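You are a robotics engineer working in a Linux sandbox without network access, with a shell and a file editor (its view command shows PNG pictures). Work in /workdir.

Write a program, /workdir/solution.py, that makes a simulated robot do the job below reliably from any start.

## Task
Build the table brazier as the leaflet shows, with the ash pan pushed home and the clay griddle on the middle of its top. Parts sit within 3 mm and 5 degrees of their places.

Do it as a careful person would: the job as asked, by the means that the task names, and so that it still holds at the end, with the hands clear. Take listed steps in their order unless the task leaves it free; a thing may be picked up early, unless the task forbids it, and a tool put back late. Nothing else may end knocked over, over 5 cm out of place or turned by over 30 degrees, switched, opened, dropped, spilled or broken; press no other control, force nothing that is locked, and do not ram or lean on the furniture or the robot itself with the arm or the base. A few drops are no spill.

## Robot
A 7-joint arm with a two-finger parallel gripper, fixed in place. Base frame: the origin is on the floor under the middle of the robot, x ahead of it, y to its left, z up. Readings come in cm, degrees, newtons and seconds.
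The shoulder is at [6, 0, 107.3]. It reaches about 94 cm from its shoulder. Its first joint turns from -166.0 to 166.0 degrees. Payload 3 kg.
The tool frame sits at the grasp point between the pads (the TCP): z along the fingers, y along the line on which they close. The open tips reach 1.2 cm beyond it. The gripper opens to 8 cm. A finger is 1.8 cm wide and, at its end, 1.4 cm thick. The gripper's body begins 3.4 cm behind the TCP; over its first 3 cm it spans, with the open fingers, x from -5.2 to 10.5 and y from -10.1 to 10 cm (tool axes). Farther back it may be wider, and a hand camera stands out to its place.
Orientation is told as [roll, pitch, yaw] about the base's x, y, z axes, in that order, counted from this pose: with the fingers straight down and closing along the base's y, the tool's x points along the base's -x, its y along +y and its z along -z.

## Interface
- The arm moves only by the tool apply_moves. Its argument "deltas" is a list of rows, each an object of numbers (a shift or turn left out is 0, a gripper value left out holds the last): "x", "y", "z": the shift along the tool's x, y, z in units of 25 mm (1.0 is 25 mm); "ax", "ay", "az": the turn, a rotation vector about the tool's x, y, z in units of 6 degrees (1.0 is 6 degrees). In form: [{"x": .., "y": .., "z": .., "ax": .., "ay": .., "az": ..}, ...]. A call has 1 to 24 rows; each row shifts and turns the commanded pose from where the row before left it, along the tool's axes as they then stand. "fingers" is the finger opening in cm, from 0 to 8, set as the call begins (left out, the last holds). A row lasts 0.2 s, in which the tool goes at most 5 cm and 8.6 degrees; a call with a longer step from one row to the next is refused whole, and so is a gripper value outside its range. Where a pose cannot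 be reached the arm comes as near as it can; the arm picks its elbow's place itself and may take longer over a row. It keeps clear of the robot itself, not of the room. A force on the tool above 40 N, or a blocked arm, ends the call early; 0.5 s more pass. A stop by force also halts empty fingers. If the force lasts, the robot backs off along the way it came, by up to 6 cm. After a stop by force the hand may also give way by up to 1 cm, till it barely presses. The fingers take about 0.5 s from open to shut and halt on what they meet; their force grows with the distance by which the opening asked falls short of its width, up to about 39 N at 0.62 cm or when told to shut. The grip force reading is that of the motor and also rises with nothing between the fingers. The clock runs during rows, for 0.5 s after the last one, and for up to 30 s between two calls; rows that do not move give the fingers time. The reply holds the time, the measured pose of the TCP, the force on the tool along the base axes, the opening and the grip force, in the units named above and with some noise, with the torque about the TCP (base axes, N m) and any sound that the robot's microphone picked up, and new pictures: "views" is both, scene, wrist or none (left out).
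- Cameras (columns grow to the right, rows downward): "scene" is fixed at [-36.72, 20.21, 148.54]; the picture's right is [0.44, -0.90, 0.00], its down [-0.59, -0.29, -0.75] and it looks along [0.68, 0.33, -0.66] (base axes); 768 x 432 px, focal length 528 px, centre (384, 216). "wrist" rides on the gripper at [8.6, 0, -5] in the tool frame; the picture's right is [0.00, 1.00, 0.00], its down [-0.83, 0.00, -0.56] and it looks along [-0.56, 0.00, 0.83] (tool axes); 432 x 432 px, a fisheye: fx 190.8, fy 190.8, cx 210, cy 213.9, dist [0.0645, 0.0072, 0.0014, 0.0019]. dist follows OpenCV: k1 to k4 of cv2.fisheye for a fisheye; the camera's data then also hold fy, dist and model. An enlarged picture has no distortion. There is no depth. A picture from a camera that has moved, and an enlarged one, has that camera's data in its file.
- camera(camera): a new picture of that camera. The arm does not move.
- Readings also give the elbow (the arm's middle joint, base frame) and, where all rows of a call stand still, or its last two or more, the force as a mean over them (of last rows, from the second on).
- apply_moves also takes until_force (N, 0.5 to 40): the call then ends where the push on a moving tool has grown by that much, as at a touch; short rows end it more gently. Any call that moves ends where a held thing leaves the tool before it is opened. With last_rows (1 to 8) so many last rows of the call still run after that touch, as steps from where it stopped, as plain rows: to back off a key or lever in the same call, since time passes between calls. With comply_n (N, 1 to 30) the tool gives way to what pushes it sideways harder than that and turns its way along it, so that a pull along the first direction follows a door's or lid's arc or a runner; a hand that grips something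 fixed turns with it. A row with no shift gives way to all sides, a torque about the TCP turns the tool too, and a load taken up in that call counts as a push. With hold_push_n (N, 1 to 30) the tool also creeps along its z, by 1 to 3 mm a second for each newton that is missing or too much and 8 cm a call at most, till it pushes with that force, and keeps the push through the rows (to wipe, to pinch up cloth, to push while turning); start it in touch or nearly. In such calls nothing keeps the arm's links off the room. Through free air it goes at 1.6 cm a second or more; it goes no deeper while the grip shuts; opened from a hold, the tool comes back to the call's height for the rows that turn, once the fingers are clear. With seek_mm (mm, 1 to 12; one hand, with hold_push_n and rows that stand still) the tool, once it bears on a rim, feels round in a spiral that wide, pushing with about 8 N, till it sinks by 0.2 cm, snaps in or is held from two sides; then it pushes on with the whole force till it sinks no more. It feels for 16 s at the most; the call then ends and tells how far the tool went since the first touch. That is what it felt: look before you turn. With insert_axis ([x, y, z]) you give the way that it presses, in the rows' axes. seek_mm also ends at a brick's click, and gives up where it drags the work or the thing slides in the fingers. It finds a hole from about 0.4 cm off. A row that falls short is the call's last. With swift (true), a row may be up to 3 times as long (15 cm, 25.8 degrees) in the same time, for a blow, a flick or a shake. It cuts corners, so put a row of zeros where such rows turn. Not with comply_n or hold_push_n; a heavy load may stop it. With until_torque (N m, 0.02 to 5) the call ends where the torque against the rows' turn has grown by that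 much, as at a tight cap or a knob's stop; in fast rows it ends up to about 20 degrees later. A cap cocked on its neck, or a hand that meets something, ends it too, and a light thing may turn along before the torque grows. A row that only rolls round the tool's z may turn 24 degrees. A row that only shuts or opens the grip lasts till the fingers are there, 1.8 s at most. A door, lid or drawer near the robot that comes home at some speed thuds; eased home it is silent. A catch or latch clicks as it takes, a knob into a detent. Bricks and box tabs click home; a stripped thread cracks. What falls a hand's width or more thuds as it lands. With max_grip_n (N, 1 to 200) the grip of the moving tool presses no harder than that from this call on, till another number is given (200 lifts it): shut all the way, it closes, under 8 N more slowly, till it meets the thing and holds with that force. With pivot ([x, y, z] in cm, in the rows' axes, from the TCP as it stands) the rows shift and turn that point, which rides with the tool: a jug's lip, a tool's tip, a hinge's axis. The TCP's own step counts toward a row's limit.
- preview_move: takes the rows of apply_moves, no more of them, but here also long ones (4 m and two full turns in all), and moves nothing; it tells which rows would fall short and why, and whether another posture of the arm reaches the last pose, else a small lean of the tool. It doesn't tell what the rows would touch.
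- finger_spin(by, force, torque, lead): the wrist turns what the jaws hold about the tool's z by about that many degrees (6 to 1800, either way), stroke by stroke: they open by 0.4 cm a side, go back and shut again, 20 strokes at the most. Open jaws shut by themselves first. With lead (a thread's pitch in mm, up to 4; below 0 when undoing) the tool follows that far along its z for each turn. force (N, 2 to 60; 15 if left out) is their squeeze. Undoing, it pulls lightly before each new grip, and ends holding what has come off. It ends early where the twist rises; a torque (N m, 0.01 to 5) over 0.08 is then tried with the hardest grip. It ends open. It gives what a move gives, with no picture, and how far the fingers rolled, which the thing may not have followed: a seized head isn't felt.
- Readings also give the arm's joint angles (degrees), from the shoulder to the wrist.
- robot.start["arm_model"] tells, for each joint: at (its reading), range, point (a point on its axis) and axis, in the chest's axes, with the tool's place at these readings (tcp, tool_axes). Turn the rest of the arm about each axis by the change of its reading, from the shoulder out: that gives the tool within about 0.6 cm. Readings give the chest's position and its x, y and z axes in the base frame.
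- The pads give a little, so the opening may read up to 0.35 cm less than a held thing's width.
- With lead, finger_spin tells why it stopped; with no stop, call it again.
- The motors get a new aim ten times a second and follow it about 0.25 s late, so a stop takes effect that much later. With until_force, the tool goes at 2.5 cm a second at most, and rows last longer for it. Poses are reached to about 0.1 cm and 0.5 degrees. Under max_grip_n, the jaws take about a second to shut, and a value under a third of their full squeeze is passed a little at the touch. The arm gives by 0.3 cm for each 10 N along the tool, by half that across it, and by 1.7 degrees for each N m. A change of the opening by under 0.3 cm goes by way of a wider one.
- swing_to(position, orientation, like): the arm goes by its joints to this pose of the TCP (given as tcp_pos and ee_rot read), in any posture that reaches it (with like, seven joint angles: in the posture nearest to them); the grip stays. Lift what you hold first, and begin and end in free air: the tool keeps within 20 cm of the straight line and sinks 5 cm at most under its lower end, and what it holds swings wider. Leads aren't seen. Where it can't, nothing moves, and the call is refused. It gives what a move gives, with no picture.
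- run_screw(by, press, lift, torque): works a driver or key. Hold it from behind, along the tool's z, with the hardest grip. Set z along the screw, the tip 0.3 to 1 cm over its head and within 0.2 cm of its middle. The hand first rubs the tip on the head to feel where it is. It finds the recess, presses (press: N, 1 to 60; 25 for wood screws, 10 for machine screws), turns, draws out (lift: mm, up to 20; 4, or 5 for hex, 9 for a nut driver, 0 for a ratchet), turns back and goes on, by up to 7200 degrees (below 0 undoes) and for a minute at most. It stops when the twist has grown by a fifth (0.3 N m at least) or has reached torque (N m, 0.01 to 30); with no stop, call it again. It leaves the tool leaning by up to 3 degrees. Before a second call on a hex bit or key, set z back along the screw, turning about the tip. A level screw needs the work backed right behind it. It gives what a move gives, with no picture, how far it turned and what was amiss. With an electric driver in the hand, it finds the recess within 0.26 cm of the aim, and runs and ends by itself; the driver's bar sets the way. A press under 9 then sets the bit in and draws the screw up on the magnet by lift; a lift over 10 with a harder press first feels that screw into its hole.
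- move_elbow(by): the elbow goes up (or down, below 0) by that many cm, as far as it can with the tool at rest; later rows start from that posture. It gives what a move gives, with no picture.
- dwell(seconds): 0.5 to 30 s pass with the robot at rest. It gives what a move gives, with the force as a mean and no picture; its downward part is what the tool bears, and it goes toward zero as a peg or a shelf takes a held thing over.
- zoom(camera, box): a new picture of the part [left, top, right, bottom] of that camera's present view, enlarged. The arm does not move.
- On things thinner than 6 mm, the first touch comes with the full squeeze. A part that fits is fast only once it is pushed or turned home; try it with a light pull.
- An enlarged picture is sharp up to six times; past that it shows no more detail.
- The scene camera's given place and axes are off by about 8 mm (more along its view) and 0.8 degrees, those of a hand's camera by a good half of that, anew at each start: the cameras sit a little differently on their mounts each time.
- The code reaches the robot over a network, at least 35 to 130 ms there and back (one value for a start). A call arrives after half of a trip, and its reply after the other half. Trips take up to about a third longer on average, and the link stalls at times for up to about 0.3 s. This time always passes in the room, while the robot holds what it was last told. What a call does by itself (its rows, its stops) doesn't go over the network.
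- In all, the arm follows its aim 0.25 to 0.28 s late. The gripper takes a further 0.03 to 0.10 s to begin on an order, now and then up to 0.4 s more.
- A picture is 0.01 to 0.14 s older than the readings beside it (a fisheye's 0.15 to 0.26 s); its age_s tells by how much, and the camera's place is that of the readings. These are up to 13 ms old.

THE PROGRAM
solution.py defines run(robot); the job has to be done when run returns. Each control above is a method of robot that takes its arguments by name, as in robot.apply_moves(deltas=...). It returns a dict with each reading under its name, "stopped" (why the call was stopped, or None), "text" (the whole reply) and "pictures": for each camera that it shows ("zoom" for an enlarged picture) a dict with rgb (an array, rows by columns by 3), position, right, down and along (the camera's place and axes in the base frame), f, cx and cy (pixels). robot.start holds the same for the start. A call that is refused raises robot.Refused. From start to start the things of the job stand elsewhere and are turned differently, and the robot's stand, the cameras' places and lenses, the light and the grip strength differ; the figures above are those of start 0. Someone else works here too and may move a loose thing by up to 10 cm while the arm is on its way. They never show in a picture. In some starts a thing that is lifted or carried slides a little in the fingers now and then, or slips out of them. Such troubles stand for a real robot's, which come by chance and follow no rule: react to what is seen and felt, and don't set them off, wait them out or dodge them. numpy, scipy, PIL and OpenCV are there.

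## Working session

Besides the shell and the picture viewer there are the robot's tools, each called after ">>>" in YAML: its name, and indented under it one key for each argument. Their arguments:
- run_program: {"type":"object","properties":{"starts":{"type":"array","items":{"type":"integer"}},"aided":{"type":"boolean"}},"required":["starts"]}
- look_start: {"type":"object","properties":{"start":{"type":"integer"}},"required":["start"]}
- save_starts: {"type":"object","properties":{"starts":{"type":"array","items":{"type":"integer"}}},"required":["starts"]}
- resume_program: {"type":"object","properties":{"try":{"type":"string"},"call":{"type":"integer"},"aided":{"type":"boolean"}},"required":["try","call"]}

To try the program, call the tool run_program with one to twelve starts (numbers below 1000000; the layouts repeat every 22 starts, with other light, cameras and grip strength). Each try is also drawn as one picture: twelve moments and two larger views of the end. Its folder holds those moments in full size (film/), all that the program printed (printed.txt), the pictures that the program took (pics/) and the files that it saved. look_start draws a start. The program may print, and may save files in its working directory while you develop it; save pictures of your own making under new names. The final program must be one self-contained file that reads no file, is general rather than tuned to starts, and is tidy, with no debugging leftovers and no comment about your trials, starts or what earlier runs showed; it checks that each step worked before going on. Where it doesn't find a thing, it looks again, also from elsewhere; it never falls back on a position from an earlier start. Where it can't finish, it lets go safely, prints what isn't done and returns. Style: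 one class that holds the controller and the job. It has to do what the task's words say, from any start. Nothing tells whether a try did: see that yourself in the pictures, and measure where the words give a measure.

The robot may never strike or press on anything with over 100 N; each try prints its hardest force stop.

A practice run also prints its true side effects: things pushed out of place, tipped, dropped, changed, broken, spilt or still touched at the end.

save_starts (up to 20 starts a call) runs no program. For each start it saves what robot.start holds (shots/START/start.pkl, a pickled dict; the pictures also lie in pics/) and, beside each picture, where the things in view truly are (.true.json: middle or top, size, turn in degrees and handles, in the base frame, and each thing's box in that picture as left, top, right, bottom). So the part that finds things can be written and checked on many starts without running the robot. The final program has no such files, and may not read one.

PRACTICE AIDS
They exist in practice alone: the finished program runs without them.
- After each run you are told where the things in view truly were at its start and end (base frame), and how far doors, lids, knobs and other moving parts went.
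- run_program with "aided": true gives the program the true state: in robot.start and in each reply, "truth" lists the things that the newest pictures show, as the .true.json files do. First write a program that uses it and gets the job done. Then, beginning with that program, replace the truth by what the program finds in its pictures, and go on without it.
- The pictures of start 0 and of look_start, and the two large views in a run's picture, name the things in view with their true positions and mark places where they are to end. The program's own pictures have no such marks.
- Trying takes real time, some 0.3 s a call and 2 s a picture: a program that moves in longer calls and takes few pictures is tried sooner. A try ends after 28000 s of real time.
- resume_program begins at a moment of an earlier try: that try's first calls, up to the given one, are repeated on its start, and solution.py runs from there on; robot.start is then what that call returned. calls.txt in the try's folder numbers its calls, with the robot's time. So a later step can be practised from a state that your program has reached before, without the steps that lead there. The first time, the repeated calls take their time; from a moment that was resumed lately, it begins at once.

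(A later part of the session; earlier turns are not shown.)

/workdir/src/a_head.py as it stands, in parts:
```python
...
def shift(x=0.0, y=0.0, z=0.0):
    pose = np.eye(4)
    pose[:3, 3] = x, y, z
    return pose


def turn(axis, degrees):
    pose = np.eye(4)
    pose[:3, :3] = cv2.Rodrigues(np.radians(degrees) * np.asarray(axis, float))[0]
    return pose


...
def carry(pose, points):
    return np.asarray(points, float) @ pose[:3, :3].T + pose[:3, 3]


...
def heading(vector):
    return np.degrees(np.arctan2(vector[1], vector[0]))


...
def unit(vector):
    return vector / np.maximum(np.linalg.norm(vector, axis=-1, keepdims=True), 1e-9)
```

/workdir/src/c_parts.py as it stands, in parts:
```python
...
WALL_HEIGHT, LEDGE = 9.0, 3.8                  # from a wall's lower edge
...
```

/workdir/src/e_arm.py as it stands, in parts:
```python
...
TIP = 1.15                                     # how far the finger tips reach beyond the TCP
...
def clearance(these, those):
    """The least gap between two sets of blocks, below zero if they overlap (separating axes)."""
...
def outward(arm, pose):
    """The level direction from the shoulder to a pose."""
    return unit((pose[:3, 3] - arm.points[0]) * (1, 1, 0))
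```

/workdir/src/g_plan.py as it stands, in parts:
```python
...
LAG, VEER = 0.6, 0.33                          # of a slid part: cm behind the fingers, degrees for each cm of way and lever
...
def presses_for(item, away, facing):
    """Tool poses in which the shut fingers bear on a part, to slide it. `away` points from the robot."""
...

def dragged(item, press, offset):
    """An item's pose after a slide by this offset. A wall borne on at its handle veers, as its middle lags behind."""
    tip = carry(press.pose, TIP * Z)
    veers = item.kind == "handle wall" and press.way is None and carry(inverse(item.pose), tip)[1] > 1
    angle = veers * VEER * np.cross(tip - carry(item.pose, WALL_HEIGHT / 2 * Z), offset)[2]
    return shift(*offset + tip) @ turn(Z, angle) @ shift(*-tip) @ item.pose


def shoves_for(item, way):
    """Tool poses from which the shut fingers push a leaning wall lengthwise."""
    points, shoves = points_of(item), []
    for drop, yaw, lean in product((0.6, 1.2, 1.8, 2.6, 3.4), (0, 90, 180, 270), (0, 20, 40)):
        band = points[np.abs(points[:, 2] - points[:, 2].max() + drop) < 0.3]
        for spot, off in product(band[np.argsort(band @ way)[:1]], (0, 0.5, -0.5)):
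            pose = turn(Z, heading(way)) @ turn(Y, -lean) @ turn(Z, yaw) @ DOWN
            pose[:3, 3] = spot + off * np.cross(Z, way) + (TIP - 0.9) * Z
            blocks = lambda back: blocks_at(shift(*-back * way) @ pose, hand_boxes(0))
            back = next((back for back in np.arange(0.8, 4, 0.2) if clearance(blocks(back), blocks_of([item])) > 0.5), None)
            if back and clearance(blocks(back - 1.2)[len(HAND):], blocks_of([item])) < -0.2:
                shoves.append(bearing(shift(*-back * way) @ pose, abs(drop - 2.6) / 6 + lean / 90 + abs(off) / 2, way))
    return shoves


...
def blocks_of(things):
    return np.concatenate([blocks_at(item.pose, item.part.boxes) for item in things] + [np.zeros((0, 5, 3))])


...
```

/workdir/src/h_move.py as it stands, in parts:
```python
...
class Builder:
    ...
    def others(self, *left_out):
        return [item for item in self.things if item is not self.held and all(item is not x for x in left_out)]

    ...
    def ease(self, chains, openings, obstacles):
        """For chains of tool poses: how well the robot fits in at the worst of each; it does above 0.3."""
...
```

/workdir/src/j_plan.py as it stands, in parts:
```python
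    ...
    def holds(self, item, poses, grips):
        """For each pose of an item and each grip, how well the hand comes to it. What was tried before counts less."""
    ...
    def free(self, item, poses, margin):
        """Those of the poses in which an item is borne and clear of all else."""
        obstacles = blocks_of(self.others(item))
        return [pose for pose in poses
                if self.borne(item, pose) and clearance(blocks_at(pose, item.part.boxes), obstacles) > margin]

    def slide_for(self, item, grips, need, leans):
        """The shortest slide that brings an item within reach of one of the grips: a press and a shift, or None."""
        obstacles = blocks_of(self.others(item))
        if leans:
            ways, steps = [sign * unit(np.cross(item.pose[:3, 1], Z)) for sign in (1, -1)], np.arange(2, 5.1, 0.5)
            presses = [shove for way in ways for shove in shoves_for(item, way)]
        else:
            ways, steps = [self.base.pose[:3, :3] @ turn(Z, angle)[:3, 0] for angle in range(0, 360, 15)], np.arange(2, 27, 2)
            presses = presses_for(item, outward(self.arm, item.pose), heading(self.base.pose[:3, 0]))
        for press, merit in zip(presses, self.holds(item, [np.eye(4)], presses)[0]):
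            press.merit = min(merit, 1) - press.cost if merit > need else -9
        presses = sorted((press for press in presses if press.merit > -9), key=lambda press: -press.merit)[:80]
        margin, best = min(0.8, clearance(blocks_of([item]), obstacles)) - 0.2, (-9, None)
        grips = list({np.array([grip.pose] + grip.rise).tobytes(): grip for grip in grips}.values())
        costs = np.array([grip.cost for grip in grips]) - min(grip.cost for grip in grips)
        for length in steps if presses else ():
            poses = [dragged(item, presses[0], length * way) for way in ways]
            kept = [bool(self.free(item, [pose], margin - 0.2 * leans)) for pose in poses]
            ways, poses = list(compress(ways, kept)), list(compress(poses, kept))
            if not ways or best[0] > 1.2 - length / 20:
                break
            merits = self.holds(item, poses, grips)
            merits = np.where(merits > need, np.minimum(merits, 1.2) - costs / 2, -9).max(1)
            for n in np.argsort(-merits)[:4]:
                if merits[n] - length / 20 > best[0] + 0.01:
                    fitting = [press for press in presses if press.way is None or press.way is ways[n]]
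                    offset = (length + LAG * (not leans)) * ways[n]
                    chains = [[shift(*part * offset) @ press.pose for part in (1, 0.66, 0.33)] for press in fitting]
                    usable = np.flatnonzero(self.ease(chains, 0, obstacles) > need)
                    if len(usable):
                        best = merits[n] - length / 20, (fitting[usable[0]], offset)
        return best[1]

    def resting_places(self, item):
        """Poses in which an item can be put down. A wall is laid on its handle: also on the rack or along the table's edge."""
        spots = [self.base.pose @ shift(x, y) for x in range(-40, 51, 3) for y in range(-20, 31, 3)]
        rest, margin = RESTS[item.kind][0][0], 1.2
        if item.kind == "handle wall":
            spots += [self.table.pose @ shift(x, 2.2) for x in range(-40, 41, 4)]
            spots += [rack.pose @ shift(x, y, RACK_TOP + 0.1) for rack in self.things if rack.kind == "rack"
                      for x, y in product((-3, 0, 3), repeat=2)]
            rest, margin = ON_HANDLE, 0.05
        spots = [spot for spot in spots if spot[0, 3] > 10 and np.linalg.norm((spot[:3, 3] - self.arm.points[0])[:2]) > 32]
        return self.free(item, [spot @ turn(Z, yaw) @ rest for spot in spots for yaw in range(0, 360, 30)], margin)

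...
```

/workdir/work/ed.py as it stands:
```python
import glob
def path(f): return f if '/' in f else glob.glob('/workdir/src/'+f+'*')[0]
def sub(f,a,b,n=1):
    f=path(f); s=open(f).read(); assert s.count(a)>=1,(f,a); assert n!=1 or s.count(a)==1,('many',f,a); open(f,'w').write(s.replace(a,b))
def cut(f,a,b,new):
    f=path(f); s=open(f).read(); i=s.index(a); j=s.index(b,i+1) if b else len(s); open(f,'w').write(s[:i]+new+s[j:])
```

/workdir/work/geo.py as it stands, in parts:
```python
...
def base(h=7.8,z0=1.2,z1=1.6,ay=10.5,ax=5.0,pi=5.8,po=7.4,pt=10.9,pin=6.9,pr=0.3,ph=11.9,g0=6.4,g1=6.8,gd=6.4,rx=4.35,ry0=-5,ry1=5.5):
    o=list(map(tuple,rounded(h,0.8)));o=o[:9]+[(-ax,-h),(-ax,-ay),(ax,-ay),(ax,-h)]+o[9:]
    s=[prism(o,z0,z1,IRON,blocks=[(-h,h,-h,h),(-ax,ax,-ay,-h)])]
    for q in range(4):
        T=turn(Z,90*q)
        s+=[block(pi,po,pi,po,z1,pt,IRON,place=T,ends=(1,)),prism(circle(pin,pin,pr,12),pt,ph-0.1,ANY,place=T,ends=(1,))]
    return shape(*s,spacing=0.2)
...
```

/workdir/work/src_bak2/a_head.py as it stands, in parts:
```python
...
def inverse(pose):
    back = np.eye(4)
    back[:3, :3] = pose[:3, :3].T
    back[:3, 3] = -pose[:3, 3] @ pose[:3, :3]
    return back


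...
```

```bash
cd /workdir; cat src/a_head* src/c_parts* src/e_arm*; cat work/debug.py; cat work/off.py; cat work/sm.sh work/lg.sh; cat work/e25.py; cat work/xone.py
```

```text
"""Builds the table brazier.

Every part is found by fitting its shape to the hand camera's pictures, once on the
table and once more in the fingers, and is then brought home under force control.
Lengths are in cm, angles in degrees, poses are 4 x 4 matrices in the robot's frame.
"""
from itertools import compress, product
from types import SimpleNamespace as Record

import cv2
import numpy as np
from numpy.linalg import inv as inverse
from scipy import ndimage
from scipy.spatial import KDTree
from scipy.spatial.transform import Rotation

X, Y, Z = np.eye(3)


# ---------------------------------------------------------------- poses

def shift(x=0.0, y=0.0, z=0.0):
    pose = np.eye(4)
    pose[:3, 3] = x, y, z
    return pose


def turn(axis, degrees):
    pose = np.eye(4)
    pose[:3, :3] = cv2.Rodrigues(np.radians(degrees) * np.asarray(axis, float))[0]
    return pose


def nudge(step):
    """The pose of a shift (cm) and a rotation vector (radians)."""
    pose = shift(*step[:3])
    pose[:3, :3] = cv2.Rodrigues(np.array(step[3:], float))[0]
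    return pose


def carry(pose, points):
    return np.asarray(points, float) @ pose[:3, :3].T + pose[:3, 3]


def rotation_vector(matrix):
    return Rotation.from_matrix(matrix[:3, :3]).as_rotvec()


def gap(a, b):
    """Distance and angle between two poses."""
    between = inverse(a) @ b
    return np.linalg.norm(between[:3, 3]), np.degrees(np.linalg.norm(rotation_vector(between)))


def aside(a, b):
    """How far the one pose is from lying straight above the other; a turn counts at 6 cm from its axis."""
    return np.linalg.norm(a[:2, 3] - b[:2, 3]) + gap(a, b)[1] / 10


def heading(vector):
    return np.degrees(np.arctan2(vector[1], vector[0]))


def slant(vector):
    """Angle between a unit vector and straight up."""
    return np.degrees(np.arccos(np.clip(vector[2], -1, 1)))


def wrap(degrees):
    return (degrees + 180) % 360 - 180


def unit(vector):
    return vector / np.maximum(np.linalg.norm(vector, axis=-1, keepdims=True), 1e-9)


# ---------------------------------------------------------------- the kit

FLOOR, POST_TOP, PIN_TOP = 1.8, 10.9, 11.9     # heights on the base, from the table
GROOVE = 6.6                                   # from the base's middle to a wall's plane
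WALL_HEIGHT, LEDGE = 9.0, 3.8                  # from a wall's lower edge
SHEET = 0.12                                   # half a wall's thickness
HANDLE_OUT, HANDLE_UP = 1.7, 6.8
RACK_FLOOR, RACK_TOP, RACK_SLOTS = 0.8, 2.2, (-6.0, -2.75, 0.45, 5.05)
FRAME_HEIGHT = 2.1
WALL_WEIGHT = 2.3                              # newtons, of the heaviest
UPRIGHT = turn(X, 90)
QUARTERS = [turn(Z, angle) for angle in (0, 90, 180, 270)]


def fourfold(corner):
    return [tuple(carry(quarter, (*point, 0))[:2]) for quarter in QUARTERS for point in corner]


def rounded_square(half, radius):
    return fourfold(circle(half - radius, half - radius, radius, 8)[:3])


def base_shape():
    """Origin on the table amid the posts; the apron points along -y."""
    plate = rounded_square(7.8, 0.8)
    plate[9:9] = [(-5, -7.8), (-5, -10.5), (5, -10.5), (5, -7.8)]
    solids = [prism(plate, 1.2, FLOOR - 0.02, IRON, blocks=[(-7.8, 7.8, -7.8, 7.8), (-5, 5, -10.5, -7.8)])]
    for quarter in QUARTERS:
        solids += [block(5.8, 7.39, 5.8, 7.39, FLOOR, POST_TOP - 0.01, IRON, place=quarter, ends=(1,)),
                   prism(circle(6.95, 6.95, 0.3, 12), POST_TOP, PIN_TOP - 0.12, ANY, place=quarter, ends=(1,))]
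    return shape(*solids)


def wall_shape(tint, notch=False, handle=False):
    """Origin amid the lower edge, z up, y towards the outside. Bare steel mirrors, so its top edge shines."""
    plate = [(6, 0), (6.3, 0.6), (6.3, WALL_HEIGHT), (-6.3, WALL_HEIGHT), (-6.3, 0.6), (-6, 0)]
    blocks = None
    if notch:
        plate += [(-4.3, 0), (-4.3, 3), (4.3, 3), (4.3, 0)]
        blocks = [(-6.3, 6.3, 3, WALL_HEIGHT), (-6.3, -4.3, 0, 3), (4.3, 6.3, 0, 3)]
    solids = [prism(plate, -SHEET, SHEET, tint, place=UPRIGHT, blocks=blocks)]
    if tint == ANY:
        solids.append(block(-6.3, 6.3, -SHEET, SHEET, WALL_HEIGHT + 0.002, WALL_HEIGHT + 0.004, SHINE))
    if handle:
        rod = circle(0, 0, 0.17, 12)
        solids += [block(-4, 4, -1.5, -0.1, LEDGE - 0.25, LEDGE, tint),
                   prism(rod, -2.1, 2.1, METAL, place=shift(0, HANDLE_OUT, HANDLE_UP) @ turn(Y, 90), ends=())]
        solids += [prism(rod, 0.1, 1.3, METAL, place=shift(x, 0, HANDLE_UP) @ turn(X, -90), ends=())
                   for x in (-2.5, 2.5)]
    return shape(*solids)


def cornered(wall):
    """A wall with the short edges across its corners: all that tells how it sits when it is seen edge on."""
    def across(z, faces, shade):
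        edges = [[(side * 6.3, y, z), (side * 6.3, y + 0.01, z), *(unit(np.array(pair, float)) * (side, 1, 1))]
                 for side in (1, -1) for y in np.linspace(-0.03, 0.02, 8) for pair in faces]
        return Record(edges=np.array(edges), tint=shade, boxes=[(4 * Z, 4 * Z)])
    corners = shape(across(WALL_HEIGHT, [(X, Z), (X, -Z)], ANY), across(0.6, [(5 * X + Z, 2 * X - Z)], wall.tints[0]))
    return joined(wall, corners, np.eye(4))


def pan_shape():
    """Origin under the middle of the front plate's back; the tray lies along +y."""
    return shape(block(-3.98, 3.98, 0, 12.03, 0, 2.32, METAL), block(-4.8, 4.8, -0.22, 0, 0, 3.4, RED),
                 block(-0.65, 0.65, -2.72, -0.22, 0.5, 2.48, BROWN))


def grate_shape():
    """The fin stands along x."""
    slots = [rectangle(x - 0.4, x + 0.4, y, y + 4.2) for x in np.arange(-3, 4) * 1.5 for y in (-5, 0.8)]
    return shape(prism(fourfold([(6.3, 5.65), (5.65, 5.65), (5.65, 6.3)]), 0, 0.4, IRON, holes=slots),
                 block(-1.3, 1.3, -0.48, 0.48, 0.4, 3, IRON, ends=(1,)), spacing=0.4)


def frame_shape():
    holes = [rounded_square(5.2, 0.3)] + [circle(x, y, 0.4, 12) for x, y in fourfold([(6.95, 6.95)])]
    bands = [(-7.8, 7.8, 5.2, 7.8), (-7.8, 7.8, -7.8, -5.2), (5.2, 7.8, -5.2, 5.2), (-7.8, -5.2, -5.2, 5.2)]
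    return shape(prism(rounded_square(7.8, 0.5), 0, 0.3, RED, holes=holes, blocks=bands),
                 *[block(5.32, 7.68, -0.28, 0.28, 0.3, FRAME_HEIGHT - 0.03, RED, place=quarter, ends=(1,))
                   for quarter in QUARTERS])


def griddle_shape():
    """The lugs stand on the x axis."""
    dish = [(-x, x, -y, y) for x, y in ((8.0, 2.1), (7.1, 4.2), (5.8, 5.8), (4.2, 7.1), (2.1, 8.0))]
    rim = prism(circle(0, 0, 8.3, 90), 1.25, 1.28, CLAY, blocks=dish)
    rim.boxes.append(((-5.2, -5.2, 0), (5.2, 5.2, 1.2)))
    return shape(rim, *[block(7.25, 8.1, -1.5, 1.5, 1.3, 2.95, CLAY, place=half, ends=(1,)) for half in QUARTERS[::2]])


def rack_shape():
    ribs = [block(-7.46, 7.46, y + side - 0.28, y + side + 0.28, RACK_FLOOR, RACK_TOP, ANY, ends=(1,))
            for y in RACK_SLOTS for side in (-0.48, 0.48)]
    return shape(block(-7.5, 7.5, -8, 8, 0, RACK_FLOOR, ANY), *ribs, spacing=0.6)


def leaflet_shape():
    """Origin amid the lower edge; the board lies in the x-y plane and faces +z."""
    return shape(block(-21, 21, 0, 30, -0.3, 0, PAPER), spacing=1.0)


def table_shape():
    """Origin on the front edge, which alone is drawn; y points inwards."""
    front = Record(edges=np.array([[(-45, 0, 0), (45, 0, 0), -Y, Z]], float), tint=ANY, boxes=[((-99, 0, -75), (99, 199, 0))])
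    return shape(front, spacing=1.0)


SHAPES = {"base": base_shape(), "pierced wall": wall_shape(ANY), "handle wall": wall_shape(BLUE, handle=True),
          "draught wall": wall_shape(RED, notch=True), "ash pan": pan_shape(), "grate": grate_shape(),
          "pot frame": frame_shape(), "griddle": griddle_shape(), "rack": rack_shape(),
          "leaflet": leaflet_shape(), "table": table_shape()}
FALLEN = {**SHAPES, "pierced wall": wall_shape(METAL)}
HOLES = np.array([(1.4 * column, 0, z) for z in (5.5, 7.0) for column in range(-3, 4)])
VENTS = shape(*[prism(circle(x, z, 0.28, 8)[::-1], -SHEET, SHEET, ANY, place=UPRIGHT) for x, _, z in HOLES])
LEAFLET = shift(3, 20.3, 0.45) @ turn(X, 60.6)      # where it leans, seen from the base


# ---------------------------------------------------------------- arm and hand

DOWN = turn(Y, 180)                            # the tool with its fingers straight down
TIP = 1.15                                     # how far the finger tips reach beyond the TCP
CAMERA_MOUNT = shift(8.62, 0, -5.04) @ turn(Y, -34.27) @ turn(Z, 90)
HAND = np.array([[(-2.3, -10.2, -6), (2.3, 10.2, -3.4)], [(-3.1, -10.2, -10.5), (3.1, 10.2, -6)],
                 [(-5.3, -1.8, -8.8), (-2, 1.8, -3.9)], [(6.9, -1.4, -9), (10.6, 1.4, -4.6)],
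                 [(3, -0.7, -10.2), (7, 0.7, -6.5)], [(-4.5, -9.5, -15), (4.5, 10.2, -10.5)]])


def hand_boxes(opening):
    """The hand's body and fingers in the tool frame."""
    finger = np.array([[(-0.9, 0, -0.6), (0.9, 1.4, TIP)], [(-1, 0.4, -1.4), (1, 1.9, -0.6)],
                       [(-1.05, 0.4, -3.4), (1.05, 2.5, -1.4)]]) + opening / 2 * Y
    return np.concatenate([HAND, finger, np.sort(finger * (1, -1, 1), axis=1)])


def blocks_at(pose, boxes):
    """Boxes as rows of centre, three axes and half sizes."""
    rows = np.empty((len(boxes), 5, 3))
    rows[:, 0], rows[:, 1:4], rows[:, 4] = carry(pose, boxes.mean(1)), pose[:3, :3].T, np.ptp(boxes, axis=1) / 2
    return rows


def clearance(these, those):
    """The least gap between two sets of blocks, below zero if they overlap (separating axes)."""
    radius = np.linalg.norm(these[:, None, 4], axis=2) + np.linalg.norm(those[:, 4], axis=1)
    i, j = np.nonzero(np.linalg.norm(these[:, None, 0] - those[:, 0], axis=2) < radius + 4)
    if not len(i):
        return 4.0
    a, b = these[i], those[j]
    mixed = np.cross(a[:, 1:4, None], b[:, None, 1:4]).reshape(-1, 9, 3)
    axes = np.concatenate([a[:, 1:4], b[:, 1:4], unit(mixed + 1e-7 * a[:, 1:2])], 1)
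    width = sum(np.abs(axes @ c[:, 1:4].transpose(0, 2, 1)) @ c[:, 4, :, None] for c in (a, b))
    apart = np.abs(axes @ (a[:, 0] - b[:, 0])[:, :, None]) - width
    return min(4.0, float(apart.max(1).min()))


def lowest(blocks):
    return float(np.min(blocks[:, 0, 2] - np.sum(np.abs(blocks[:, 1:4, 2]) * blocks[:, 4], 1)))


def arm_from(start):
    """The arm's joints in the robot's frame, from the readings at the start."""
    model, chest = start["arm_model"], np.array(start["chest position"])
    tool = shift(*(chest + model["tcp"]))
    tool[:3, :3] = Rotation.from_matrix(np.transpose(model["tool_axes"])).as_matrix()
    return Record(at=np.radians(model["at"]), limits=np.radians(model["range"]).T, tool=tool,
                  points=chest + model["point"], axes=unit(np.array(model["axis"])))


def forward(arm, joints):
    """For rows of joint angles (radians): tool poses, and each joint's point and axis."""
    frame = np.tile(np.eye(4), (len(joints), 1, 1))
    points, axes = np.empty((2, len(joints), 7, 3))
    for n, (point, axis) in enumerate(zip(arm.points, arm.axes)):
        points[:, n], axes[:, n] = frame[:, :3, :3] @ point + frame[:, :3, 3], frame[:, :3, :3] @ axis
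        angle = (joints[:, n] - arm.at[n])[:, None, None]
        skew = np.cross(np.eye(3), axis)
        step = np.tile(np.eye(4), (len(joints), 1, 1))
        step[:, :3, :3] += np.sin(angle) * skew + (1 - np.cos(angle)) * (skew @ skew)
        step[:, :3, 3] = point - step[:, :3, :3] @ point
        frame = frame @ step
    return frame @ arm.tool, points, axes


def postures(arm, poses, seeds=None):
    """Joint angles with the elbow up for these tool poses, and for each the room left (degrees).

    The room is the least distance of a joint from its end or of the elbow from straight;
    it is below zero where the pose is out of reach.
    """
    poses = np.reshape(poses, (-1, 4, 4))
    low, high = arm.limits.copy()
    low[3], low[5] = np.radians(27), np.radians(-20)
    if seeds is None:
        bearing = heading((poses[:, :3, 3] - 12 * poses[:, :3, 2] - arm.points[0]).T)
        level = Rotation.from_matrix(poses[:, :3, :3] @ DOWN[:3, :3]).as_quat()
        yaw = 2 * np.degrees(np.arctan2(level[:, 2], level[:, 3]))
        seeds = np.tile([0.0, 25, 0, 100, 0, 60, 0], (len(poses), 1))
        seeds[:, 0], seeds[:, 6] = bearing, wrap(bearing - yaw + 45) - 45
        seeds = np.radians(seeds)
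    joints = np.array(np.broadcast_to(seeds, (len(poses), 7)))
    for sweep in range(40):
        reached, points, axes = forward(arm, joints)
        twist = Rotation.from_matrix(poses[:, :3, :3] @ reached[:, :3, :3].transpose(0, 2, 1)).as_rotvec()
        error = np.c_[poses[:, :3, 3] - reached[:, :3, 3], 30 * twist]
        jacobian = np.concatenate([np.cross(axes, reached[:, None, :3, 3] - points), 30 * axes], 2)
        wish = 0.3 * (np.exp(-5 * (joints - low)) - np.exp(-5 * (high - joints)))
        wish[:, 2] -= 0.3 * joints[:, 2]
        wish *= sweep < 30
        square = jacobian.transpose(0, 2, 1) @ jacobian + np.eye(6) * (8 if sweep < 12 else 0.5)
        rest = error[..., None] - jacobian.transpose(0, 2, 1) @ wish[..., None]
        step = wish + (jacobian @ np.linalg.solve(square, rest))[..., 0]
        step /= np.maximum(1, np.abs(step).max(1, keepdims=True) / 0.35)
        joints = np.clip(joints + step, low, high)
    room = np.degrees(np.minimum(joints - low, high - joints).min(1))
    return joints, np.where(np.linalg.norm(error, axis=1) < 0.05, room, -1.0)


def wrist_blocks(arm, joints):
    """Blocks round the forearm and the wrist."""
    _, (points,), (axes,) = forward(arm, joints[None])
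    offset = unit(points[6] - points[5] - axes[6] * np.dot(points[6] - points[5], axes[6]))
    return np.array([[points[5] + 4.2 * offset, offset, axes[5], axes[6], (9.4, 5.5, 6)],
                     [points[5] - 14 * axes[4], axes[4], axes[5], np.cross(axes[4], axes[5]), (18, 10, 5)]])


def outward(arm, pose):
    """The level direction from the shoulder to a pose."""
    return unit((pose[:3, 3] - arm.points[0]) * (1, 1, 0))


# ================================================================ development only
import pickle, time, traceback, os, warnings; warnings.simplefilter("ignore", UserWarning)
_LOG = open('log.txt', 'w'); _N = [0]; _CALLS = [0]; _B = [None]
def _log(*a): print(*a, file=_LOG, flush=True)
def _rel(P, ref=None):
    if ref is None: ref = _B[0].base.pose if _B[0].base else np.eye(4)
    D = inverse(ref) @ P
    return '(%.2f %.2f %.2f | %.1f %.1f %.1f)' % (*D[:3, 3], *Rotation.from_matrix(D[:3, :3]).as_euler('xyz', degrees=True))
def _overlay(v, things):
    im = np.clip(v.rgb[..., ::-1], 0, 255).astype(np.uint8).copy()
    im = cv2.resize(im, None, fx=1.5, fy=1.5, interpolation=cv2.INTER_CUBIC)
    for o in things:
        m = match(v, v.camera, o.part, o.pose, screens_of(things, o), 0.1)
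        if m is None: continue
        hit = (m.clear > 0.12) & (np.abs(m.offsets) < np.maximum(1.1, 0.06 * m.scale))
        for p, h in zip(m.pixels, hit): cv2.circle(im, tuple(np.round(((p + .5) * 1.5 - .5) * 8).astype(int)), 8, (0, 255, 0) if h else (255, 0, 255), -1, cv2.LINE_AA, 3)
    return im
def _save(label, views, things):
    ims = [_overlay(v, things) for v in views[-6:]]
    if not ims: return
    h = max(i.shape[0] for i in ims)
    _N[0] += 1; name = 'd%03d_%s' % (_N[0], label.replace(' ', '_'))
    cv2.imwrite(name + '.jpg', np.hstack([np.pad(i, ((0, h - i.shape[0]), (0, 0), (0, 0))) for i in ims]))
    pickle.dump(([dict(vars(v), rgb=np.round(v.rgb).astype(np.uint8)) for v in views], _state(_B[0])), open(name + '.pkl', 'wb'))
    return name
def _state(b):
    return dict(lenses=b.lenses, bias=b.bias, things=[{k: (vars(v) if isinstance(v, Record) else v) for k, v in vars(t).items() if k != 'part'} for t in b.things],
                held=[t is b.held for t in b.things], dropped=[t is b.dropped for t in b.things], rest={k: v for k, v in vars(b).items() if k not in ('robot', 'reply', 'arm', 'bias', 'lenses', 'things', 'base', 'held', 'dropped', 'stuck', 'scene', 'calibrate', 'survey', 'table', '_truth', 'troubles') and not callable(v)}, table=b.table.pose)
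class _Robot:
    def __init__(s, r): s.r = r; s.start = r.start; s.Refused = r.Refused
    def __getattr__(s, n):
        def f(**k):
            r = getattr(s.r, n)(**k); _CALLS[0] += 1
            if n not in ('zoom', 'camera', 'preview_move'):
                T = shift(*r['tcp_pos']); T[:3, :3] = Rotation.from_euler('xyz', r['ee_rot'], degrees=True).as_matrix()
                _log('   #%d t%.1f %s%s %s' % (_CALLS[0], r['t'], n[:5], len(k.get('deltas', '')), {a: (round(v, 2) if isinstance(v, float) else v) for a, v in k.items() if a != 'deltas'}), _rel(T), 'F', r.get('mean force', r['ft_force']), 'T', r['wrist_torque'], 'w', r['grip_width'], r['grasp_force'],
                     'q', np.round(r['joint angles']).astype(int).tolist() if len(k.get('deltas', '')) > 6 or n != 'apply_moves' else '', r['stopped'] or '',
                     ' '.join(l for l in r['text'].split('\n') if any(w in l for w in ('reach', 'sound', 'heard', 'thud', 'click', 'short'))))
            if r.get('truth'): _B[0]._truth = r['truth']
            return r
        return f
def _truth_of(kind):
    return [(t['centre'], t['yaw'], t['tilt']) for t in getattr(_B[0], '_truth', []) if kind in t['name']]
def _err(it):
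    T = _truth_of(it.kind)
    if not T: return ''
    c, yaw, tilt = min(T, key=lambda t: np.linalg.norm(middle(it) - t[0]))
    return 'err %s tilt %.0f/%d' % ((middle(it) - c).round(1), slant(it.pose[:3, 2]), tilt)
def _wrap(name, before=None, after=None):
    f = getattr(Builder, name, None)
    if f is None: return
    def g(self, *a, **k):
        ctx = before(self, *a, **k) if before else None
        try: r = f(self, *a, **k)
        except RuntimeError as e:
            if not getattr(e, 'told', 0): _log('RAISE in', name, e); e.told = 1
            raise
        if after: after(self, ctx, r, *a, **k)
        return r
    setattr(Builder, name, g)
_VIEWS = [[]]
_wrap('look', after=lambda s, c, r, *a, **k: _VIEWS.__setitem__(0, r))
_wrap('calibrate', after=lambda s, c, r: _log('CAL', _rel(s.base.pose, np.eye(4)), 'lens', _rel(s.lenses['wrist'], np.eye(4)), 'table', _rel(s.table.pose)))
_wrap('spot', after=lambda s, c, r, views, *a: _log('SPOT', _save('spot', [v for v in views if v.dist is not None], s.things), 'missing', s.missing(), *['\n     %s %.2f %s' % (t.kind, getattr(t, 'score', 0), _rel(t.pose)) for t in s.things]))
_wrap('remeasure', before=lambda s, it, v, *a, **k: it.pose, after=lambda s, c, r, it, v, *a, **k: _log('REMEASURE', it.kind, r, _rel(it.pose), 'change', _rel(it.pose, c), _err(it), _save('re_' + it.kind, v, s.things)))
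def _sight(s, c, r, *a, **k):
    it = s.held
    _log('SIGHT', it.kind, 'base', _rel(s.base.pose, c[1]), 'item', _rel(it.pose), 'from grip', _rel(it.in_hand @ it.grip.carried, np.eye(4)), ['%.2f/%d' % support([v], it.part, it.pose, screens_of(s.things, it), True) for v in r], _err(it), _save('sight_' + it.kind, r, s.things))
_wrap('sight', before=lambda s, *a, **k: (s.held.in_hand, s.base.pose), after=_sight)
_wrap('follow_base', before=lambda s, *a: s.base.pose, after=lambda s, c, r, v: _log('   BASE', _rel(s.base.pose, c), '%.2f/%d' % support(v, s.base.part, s.base.pose, screens_of(s.things, s.base))))
_wrap('slide', before=lambda s, it, press, off, *a: _log('SLIDE', it.kind, _rel(press.pose @ DOWN), (off @ s.base.pose[:3, :3]).round(1), 'shove' * (press.way is not None)))
_ALL = [[]]
_wrap('look_round', after=lambda s, c, r, *a, **k: _ALL[0].extend(r))
def _again(s):
    _log('AGAIN call', _CALLS[0]); pickle.dump(_state(s), open('state%d.pkl' % _CALLS[0], 'wb')); _ALL[0] = []; return s.dropped
_wrap('find_again', before=_again, after=lambda s, c, r: _log('FOUND', *['%s %.2f %s fallen %s placed %s %s' % (t.kind, t.score, _rel(t.pose), t.fallen, t.placed, _err(t)) for t in s.things[-1:] if t.kind == c.kind and hasattr(t, 'score')], _save('again', _ALL[0], s.things)))
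_wrap('glide', after=lambda s, c, r, *a, **k: _log('      @', _rel(s.held.pose)) if s.held else None)
_wrap('sweep', after=lambda s, c, r, *a: _log('SWEEP', r, _rel(s.held.pose)))
_wrap('route', after=lambda s, c, r, *a: _log('   route %.1f %d' % (r[0], len(r[1]))) if r[0] < -0.2 else None)
_wrap('take', before=lambda s, it, grip, *a: _log('TAKE', it.kind, _rel(grip.carried @ DOWN, np.eye(4)), 'open', grip.opening, 'scoop %.0f short %.1f' % (gap(grip.pose, grip.carried)[1], grip.short)))
def _install(s, work, *a, **k):
    if a: _log('INSTALL', a[0], 'call', _CALLS[0], 'cpu %.0f' % time.process_time()); pickle.dump(_state(s), open('state%d.pkl' % _CALLS[0], 'wb'))
_wrap('persist', before=_install)
Builder.install = lambda s, *a: s.persist(s.work_on, *a)
def _round(s, *a, **k):
    _log('ROUND call', _CALLS[0]); pickle.dump(_state(s), open('state%d.pkl' % _CALLS[0], 'wb'))
_wrap('choose', before=_round)
for _n in ('push_home', 'put_down', 'travel', 'enter', 'sink', 'let_go', 'locate', 'advance'): _wrap(_n)
_print = print
def print(*a, **k):
    if k or a[0].__class__ is str and a[0].startswith(('calls', 'Not done')): _print(*a, **k)
    else: _log('PRINT', *a)
def run(robot):
    b = _B[0] = Builder(_Robot(robot)); t0 = time.time()
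    try:
        if RESUME:
            import base64
            st = pickle.loads(base64.b64decode(RESUME[1])); _CALLS[0] = RESUME[0] + 1
            b.lenses, b.bias = st['lenses'], st['bias']; vars(b).update(st['rest']); b.arm = Record(**st['arm'])
            b.things = [Record(part=(FALLEN if t.get('fallen') else SHAPES)[t['kind']], **{k: (Record(**v) if isinstance(v, dict) else v) for k, v in t.items()}) for t in st['things']]
            for t in b.things: t.fallen = getattr(t, 'fallen', False); t.lost_at = getattr(t, 'lost_at', None)
            b.dropped = next((t for t, d in zip(b.things, st.get('dropped', [hasattr(t, 'origin') for t in b.things])) if d), None)
            b.base = b.things[0]; b.table.pose = st.get('table', b.base.pose @ shift(y=-18.9))
            for t in b.things: t.pose[:3, :3] = Rotation.from_matrix(t.pose[:3, :3]).as_matrix()
            if 'done' not in st['rest']:
                n = sum(t.placed for t in b.things); b.things = [t for t in b.things if not t.placed]; b.done = [k for k, _ in STEPS[:n]]
            for k, p in STEPS[:len(b.done)]: b.base.part = joined(b.base.part, SHAPES[k], p)
            b.calibrate = lambda *a: []
            b.robot.start = dict(b.robot.start, pictures=robot.camera(camera='scene')['pictures'])
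        EXPERIMENT(b)
    except Exception:
        traceback.print_exc(file=_LOG); _print(traceback.format_exc()[-100:])
    print('calls', _CALLS[0], 't', b.reply['t'], 'real %.0f cpu %.0f' % (time.time() - t0, time.process_time()))
def EXPERIMENT(b):
    if RESUME: all(b.install(*step) for step in STEPS[len(b.done):])
    else: b.build()
RESUME = None
import sys,glob,pickle,time,re,numpy as np
from dev import load
M=load(); globals().update({k:v for k,v in M.items() if not k.startswith('__')})
START=pickle.load(open('/workdir/shots/0/start.pkl','rb'))
def rel(D): return '(%.2f %.2f %.2f | %.1f %.1f %.1f)' % (*D[:3, 3], *Rotation.from_matrix(D[:3, :3]).as_euler('xyz', degrees=True))
def builder(f):
    d=pickle.load(open(glob.glob(f)[0],'rb')); views,st=d if isinstance(d,tuple) else ([],d)
    views=[Record(**dict(v,rgb=v['rgb'].astype(np.float32))) for v in views]
    b=Builder(Record(start=START,Refused=RuntimeError)); vars(b).update(st['rest']); b.lenses=st['lenses']; b.bias=np.eye(4)
    b.things=[Record(part=(FALLEN if t.get('fallen') else SHAPES)[t['kind']], **{k:(Record(**v) if isinstance(v,dict) else v) for k,v in t.items()}) for t in st['things']]
    for t in b.things: t.fallen=getattr(t,'fallen',False); t.lost_at=getattr(t,'lost_at',None)
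    b.base=b.things[0]; b.table.pose=st.get('table',b.base.pose@shift(y=-18.9)); b.held=next((t for t,h in zip(b.things,st['held']) if h),None)
    for k,p in STEPS[:len(b.done)]: b.base.part=joined(b.base.part,SHAPES[k],p)
    if views: put(b,views[0].hand[0],5.15)
    return b,views
def put(b,T,w=8):
    b.reply={'tcp_pos':T[:3,3],'ee_rot':Rotation.from_matrix((T@DOWN)[:3,:3]).as_euler('xyz',degrees=True),'grip_width':w,'joint angles':np.degrees(postures(b.arm,T)[0][0])}
#!/bin/bash
# summary of runs
for p in "$@"; do for d in /workdir/runs/$p*; do echo "== $(basename $d) $(tail -1 $d/printed.txt)"; python3 - $d <<'P'
import sys,re
out=[];n=0
for l in open(sys.argv[1]+'/log.txt'):
    m=re.match(r' +#(\d+)',l)
    if m: n=int(m[1])
    if l.startswith('INSTALL'): out.append('| '+l[8:].split(' call')[0].split()[0][:5]+'@%s'%l.split('call ')[1].split()[0])
    elif l.startswith('TAKE'): out.append('T')
    elif l.startswith('SWEEP'): out.append('w'+l.split()[1][0])
    elif l.startswith('SLIDE'): out.append('slide')
    elif l.startswith('SIGHT'): out.append('s')
    elif l.startswith('SPOT') and '[]' not in l: out.append('spot'+l[l.index('['):].strip())
    elif l.startswith('REMEASURE') and 'False' in l: out.append('lost')
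    elif l.startswith('RAISE'): out.append('<%d %s>'%(n,l[9:].strip()))
    elif l.startswith('   route'): out.append('route'+l.split()[1])
    elif re.match(r'\w*Error|\w*Refused',l): out.append(l.strip()[:200])
    if m and re.search('thud|above 40|blocked',l): out.append('!%d'%n)
print(' '.join(out)[:900])
P
done; done
#!/bin/bash
# usage: lg.sh runprefix [from-regex] [lines] [width]; calls are joined with the held pose
cd /workdir/runs/$1*; python3 - "$2" "${3:-80}" "${4:-200}" <<'P'
import sys,re
L=[]
for l in open('log.txt').read().split('\n'):
    if re.match(r'  File|    [a-z~^]| {6,}[~^]',l) or "'views'" in l: continue
    l=re.sub(r'insert_axis.: \[.*?\]','',l); l=re.sub(r'; the commanded pose.*?one| T \[.*?\]| q +(?=$| )| q \[.*?\]|: the force on the tool changed by as.*|apply|\{\}|\'','',l).replace('until_force','uf').replace('the force on the tool changed by as much as asked','F').replace('stopped in row','STOP')
    if l.startswith('      @') and L: L[-1]=re.sub(r'\(.*?\)','@'+l[8:],L[-1],count=1)
    else: L.append(re.sub(' +',' ',l))
k=next((i for i,l in enumerate(L) if re.search(sys.argv[1],l)),0)
print('\n'.join(l[:int(sys.argv[3])] for l in L[k:k+int(sys.argv[2])]))
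P
from off import *
# e25.py RUN/stateN.pkl : what the planner would do
for f in sys.argv[1:]:
    b,views=builder('/workdir/runs/'+f); B=inverse(b.base.pose); log=[]
    if not views: put(b,b.base.pose@shift(0,0,25)@DOWN)
    kind,place=STEPS[len(b.done)]; b.ground=footprint(b.ground,b.things)
    it=b.choose(kind,place); print(f,[(rel(B@t.pose),t is it) for t in b.things if t.kind==kind])
    class Stop(Exception): pass
    def take(item,grip,views):
        log.append('TAKE %s open %.1f scoop %.0f short %.1f cost %.2f merit %.1f'%(rel(grip.carried@DOWN),grip.opening,gap(grip.pose,grip.carried)[1],grip.short,grip.cost,b.holds(item,[item.pose],[grip])[0,0]))
        if hasattr(grip,"place"): raise Stop
    def slide(item,press,off,views): log.append('SLIDE %s %s at %s'%((B[:3,:3]@off).round(1),'shove'*(press.way is not None),rel(B@press.pose@DOWN))); item.pose=dragged(item,press,off-unit(off)*LAG*(press.way is None))
    def put_down(pose): log.append('PUT '+rel(B@pose)); it.pose=pose; it.fallen=True
    b.take,b.slide,b.put_down=take,slide,put_down; t=time.time()
    try:
        for _ in range(3): b.advance(it,place,[])
    except Stop: pass
    except RuntimeError as e: log.append(str(e))
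    print('   %.0fs'%(time.time()-t),*log,flush=True)
def EXPERIMENT(b):
    _print('installed', b.install(*STEPS[len(b.done)]))
```

```bash
cd /workdir/work; cp -r ../src src_bak13; cat > e30.py <<'E'
from ed import *
cut('j','    def slide_for(','    def resting_places(','''    def slide_for(self, item, grips, need, leans):
        """The shortest slide that brings an item within reach of one of the grips: a press and a shift, or None."""
        if leans:
            ways = [sign * unit(np.cross(item.pose[:3, 1], Z)) for sign in (1, -1)]
            presses = [shove for way in ways for shove in shoves_for(item, way)]
        else:
            ways = [self.base.pose[:3, :3] @ turn(Z, angle)[:3, 0] for angle in range(0, 360, 15)]
            presses = presses_for(item, outward(self.arm, item.pose), heading(self.base.pose[:3, 0]))
        for press, merit in zip(presses, self.holds(item, [np.eye(4)], presses)[0]):
            press.merit = min(merit, 1) - press.cost if merit > need else -9
        presses = sorted((press for press in presses if press.merit > -9), key=lambda press: -press.merit)
        grips = list({np.array([grip.pose] + grip.rise).tobytes(): grip for grip in grips}.values())
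        for kind in dict.fromkeys(veers(item, press) for press in presses):
            slide = self.slide_by(item, [press for press in presses if veers(item, press) == kind][:80], ways, grips, need)
            if slide:
                return slide
        return None

    def slide_by(self, item, presses, ways, grips, need):
        """The best slide along one of these ways, by one of these presses, all of which move the item alike."""
        obstacles, leans = blocks_of(self.others(item)), presses[0].way is not None
        margin, best = min(0.8, clearance(blocks_of([item]), obstacles)) - 0.2, (-9, None)
        costs = np.array([grip.cost for grip in grips]) - min(grip.cost for grip in grips)
        for length in np.arange(2, 5.1, 0.5) if leans else np.arange(2, 27, 2):
            poses = [dragged(item, presses[0], length * way) for way in ways]
            kept = [bool(self.free(item, [pose], margin - 0.2 * leans)) for pose in poses]
            ways, poses = list(compress(ways, kept)), list(compress(poses, kept))
            if not ways or best[0] > 1.2 - length / 20:
                break
            merits = self.holds(item, poses, grips)
            merits = np.where(merits > need, np.minimum(merits, 1.2) - costs / 2, -9).max(1)
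            for n in np.argsort(-merits)[:4]:
                if merits[n] - length / 20 > best[0] + 0.01:
                    fitting = [press for press in presses if press.way is None or press.way is ways[n]]
                    offset = (length + LAG * (not leans)) * ways[n]
                    chains = [[shift(*part * offset) @ press.pose for part in (1, 0.66, 0.33)] for press in fitting]
                    usable = np.flatnonzero(self.ease(chains, 0, obstacles) > need)
                    if len(usable):
                        best = merits[n] - length / 20, (fitting[usable[0]], offset)
        return best[1]

''')
cut('g','def dragged(','def shoves_for(','''def veers(item, press):
    """A wall borne on at its handle veers as it slides, because its middle lags behind."""
    return item.kind == "handle wall" and press.way is None and carry(inverse(item.pose) @ press.pose, TIP * Z)[1] > 1


def dragged(item, press, offset):
    """An item's pose after a slide by this offset."""
    tip = carry(press.pose, TIP * Z)
    angle = veers(item, press) * VEER * np.cross(tip - carry(item.pose, WALL_HEIGHT / 2 * Z), offset)[2]
    return shift(*offset + tip) @ turn(Z, angle) @ shift(*-tip) @ item.pose


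''')
E
python3 e30.py; ls ../runs/079_start548/state*; timeout 550 python3 e25.py 079_start548/state80.pkl 079_start548/state99.pkl
```

```text
../runs/079_start548/state103.pkl
../runs/079_start548/state107.pkl
../runs/079_start548/state111.pkl
../runs/079_start548/state20.pkl
../runs/079_start548/state46.pkl
../runs/079_start548/state49.pkl
../runs/079_start548/state77.pkl
../runs/079_start548/state80.pkl
../runs/079_start548/state92.pkl
../runs/079_start548/state99.pkl
079_start548/state80.pkl [('(-4.11 18.86 2.52 | 104.5 0.0 2.6)', True)]
   2s SLIDE [16.6 -0.   0. ]  at (-3.92 13.77 2.65 | 0.0 5.0 -90.0) TAKE (-0.00 1.70 7.08 | -0.0 60.0 90.0) open 6.8 scoop 46 short 0.0 cost 0.05 merit 1.2
079_start548/state99.pkl [('(-3.34 19.20 2.44 | 105.2 -0.1 4.8)', True)]
   3s SLIDE [14.6 -0.   0. ]  at (2.04 13.86 2.37 | 0.0 5.0 -90.0) TAKE (-0.00 1.70 7.08 | -0.0 60.0 90.0) open 6.8 scoop 46 short 0.0 cost 0.05 merit 1.1
```

```bash
cd /workdir/work; ./sm.sh 079_start549 079_start553 079_start554 079_start555
```

```text
== 079_start549 calls 390 t 736.3 real 981 cpu 164
| pierc@20 T s | handl@50 T route-0.2 s wT | handl@78 slide T s s wF s wF s wF s wF s wT !179 !181 !183 !185 !188 | draug@197 T s | ash@242 T s s route-0.7 | grate@279 slide T s s | pot@317 T s s s | gridd@349 T <358 take the fingers did not get the griddle> T s s
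== 079_start553 calls 371 t 748.0 real 938 cpu 146
| pierc@20 T s wF s wT | handl@63 T <75 travel the handle wall slipped out of the fingers> T s s | handl@111 slide T s s wT | draug@161 T s wT | ash@191 T s <203 take the ash pan has slid towards the finger tips> T s T s s | grate@275 slide T s s | pot@316 T s s | gridd@343 T s s
== 079_start554 calls 307 t 633.9 real 842 cpu 130
| pierc@20 T route-0.2 s | handl@46 T s route-0.7 s | handl@78 T s s | draug@125 T s | ash@151 T <160 take the hand met something on the way to the ash pan> T s T s s | grate@221 T s s | pot@251 T s s | gridd@279 T s s
== 079_start555 calls 401 t 812.7 real 1028 cpu 201
| pierc@20 T s wT | handl@65 T s wF s wT | handl@104 T s route-0.2 s wF s wT route-0.2 | draug@155 T s | ash@183 T s s | grate@220 slide T s s | pot@259 T s s s | gridd@298 T s s T s s <350 advance the griddle does not come to rest where it should> T s s
```

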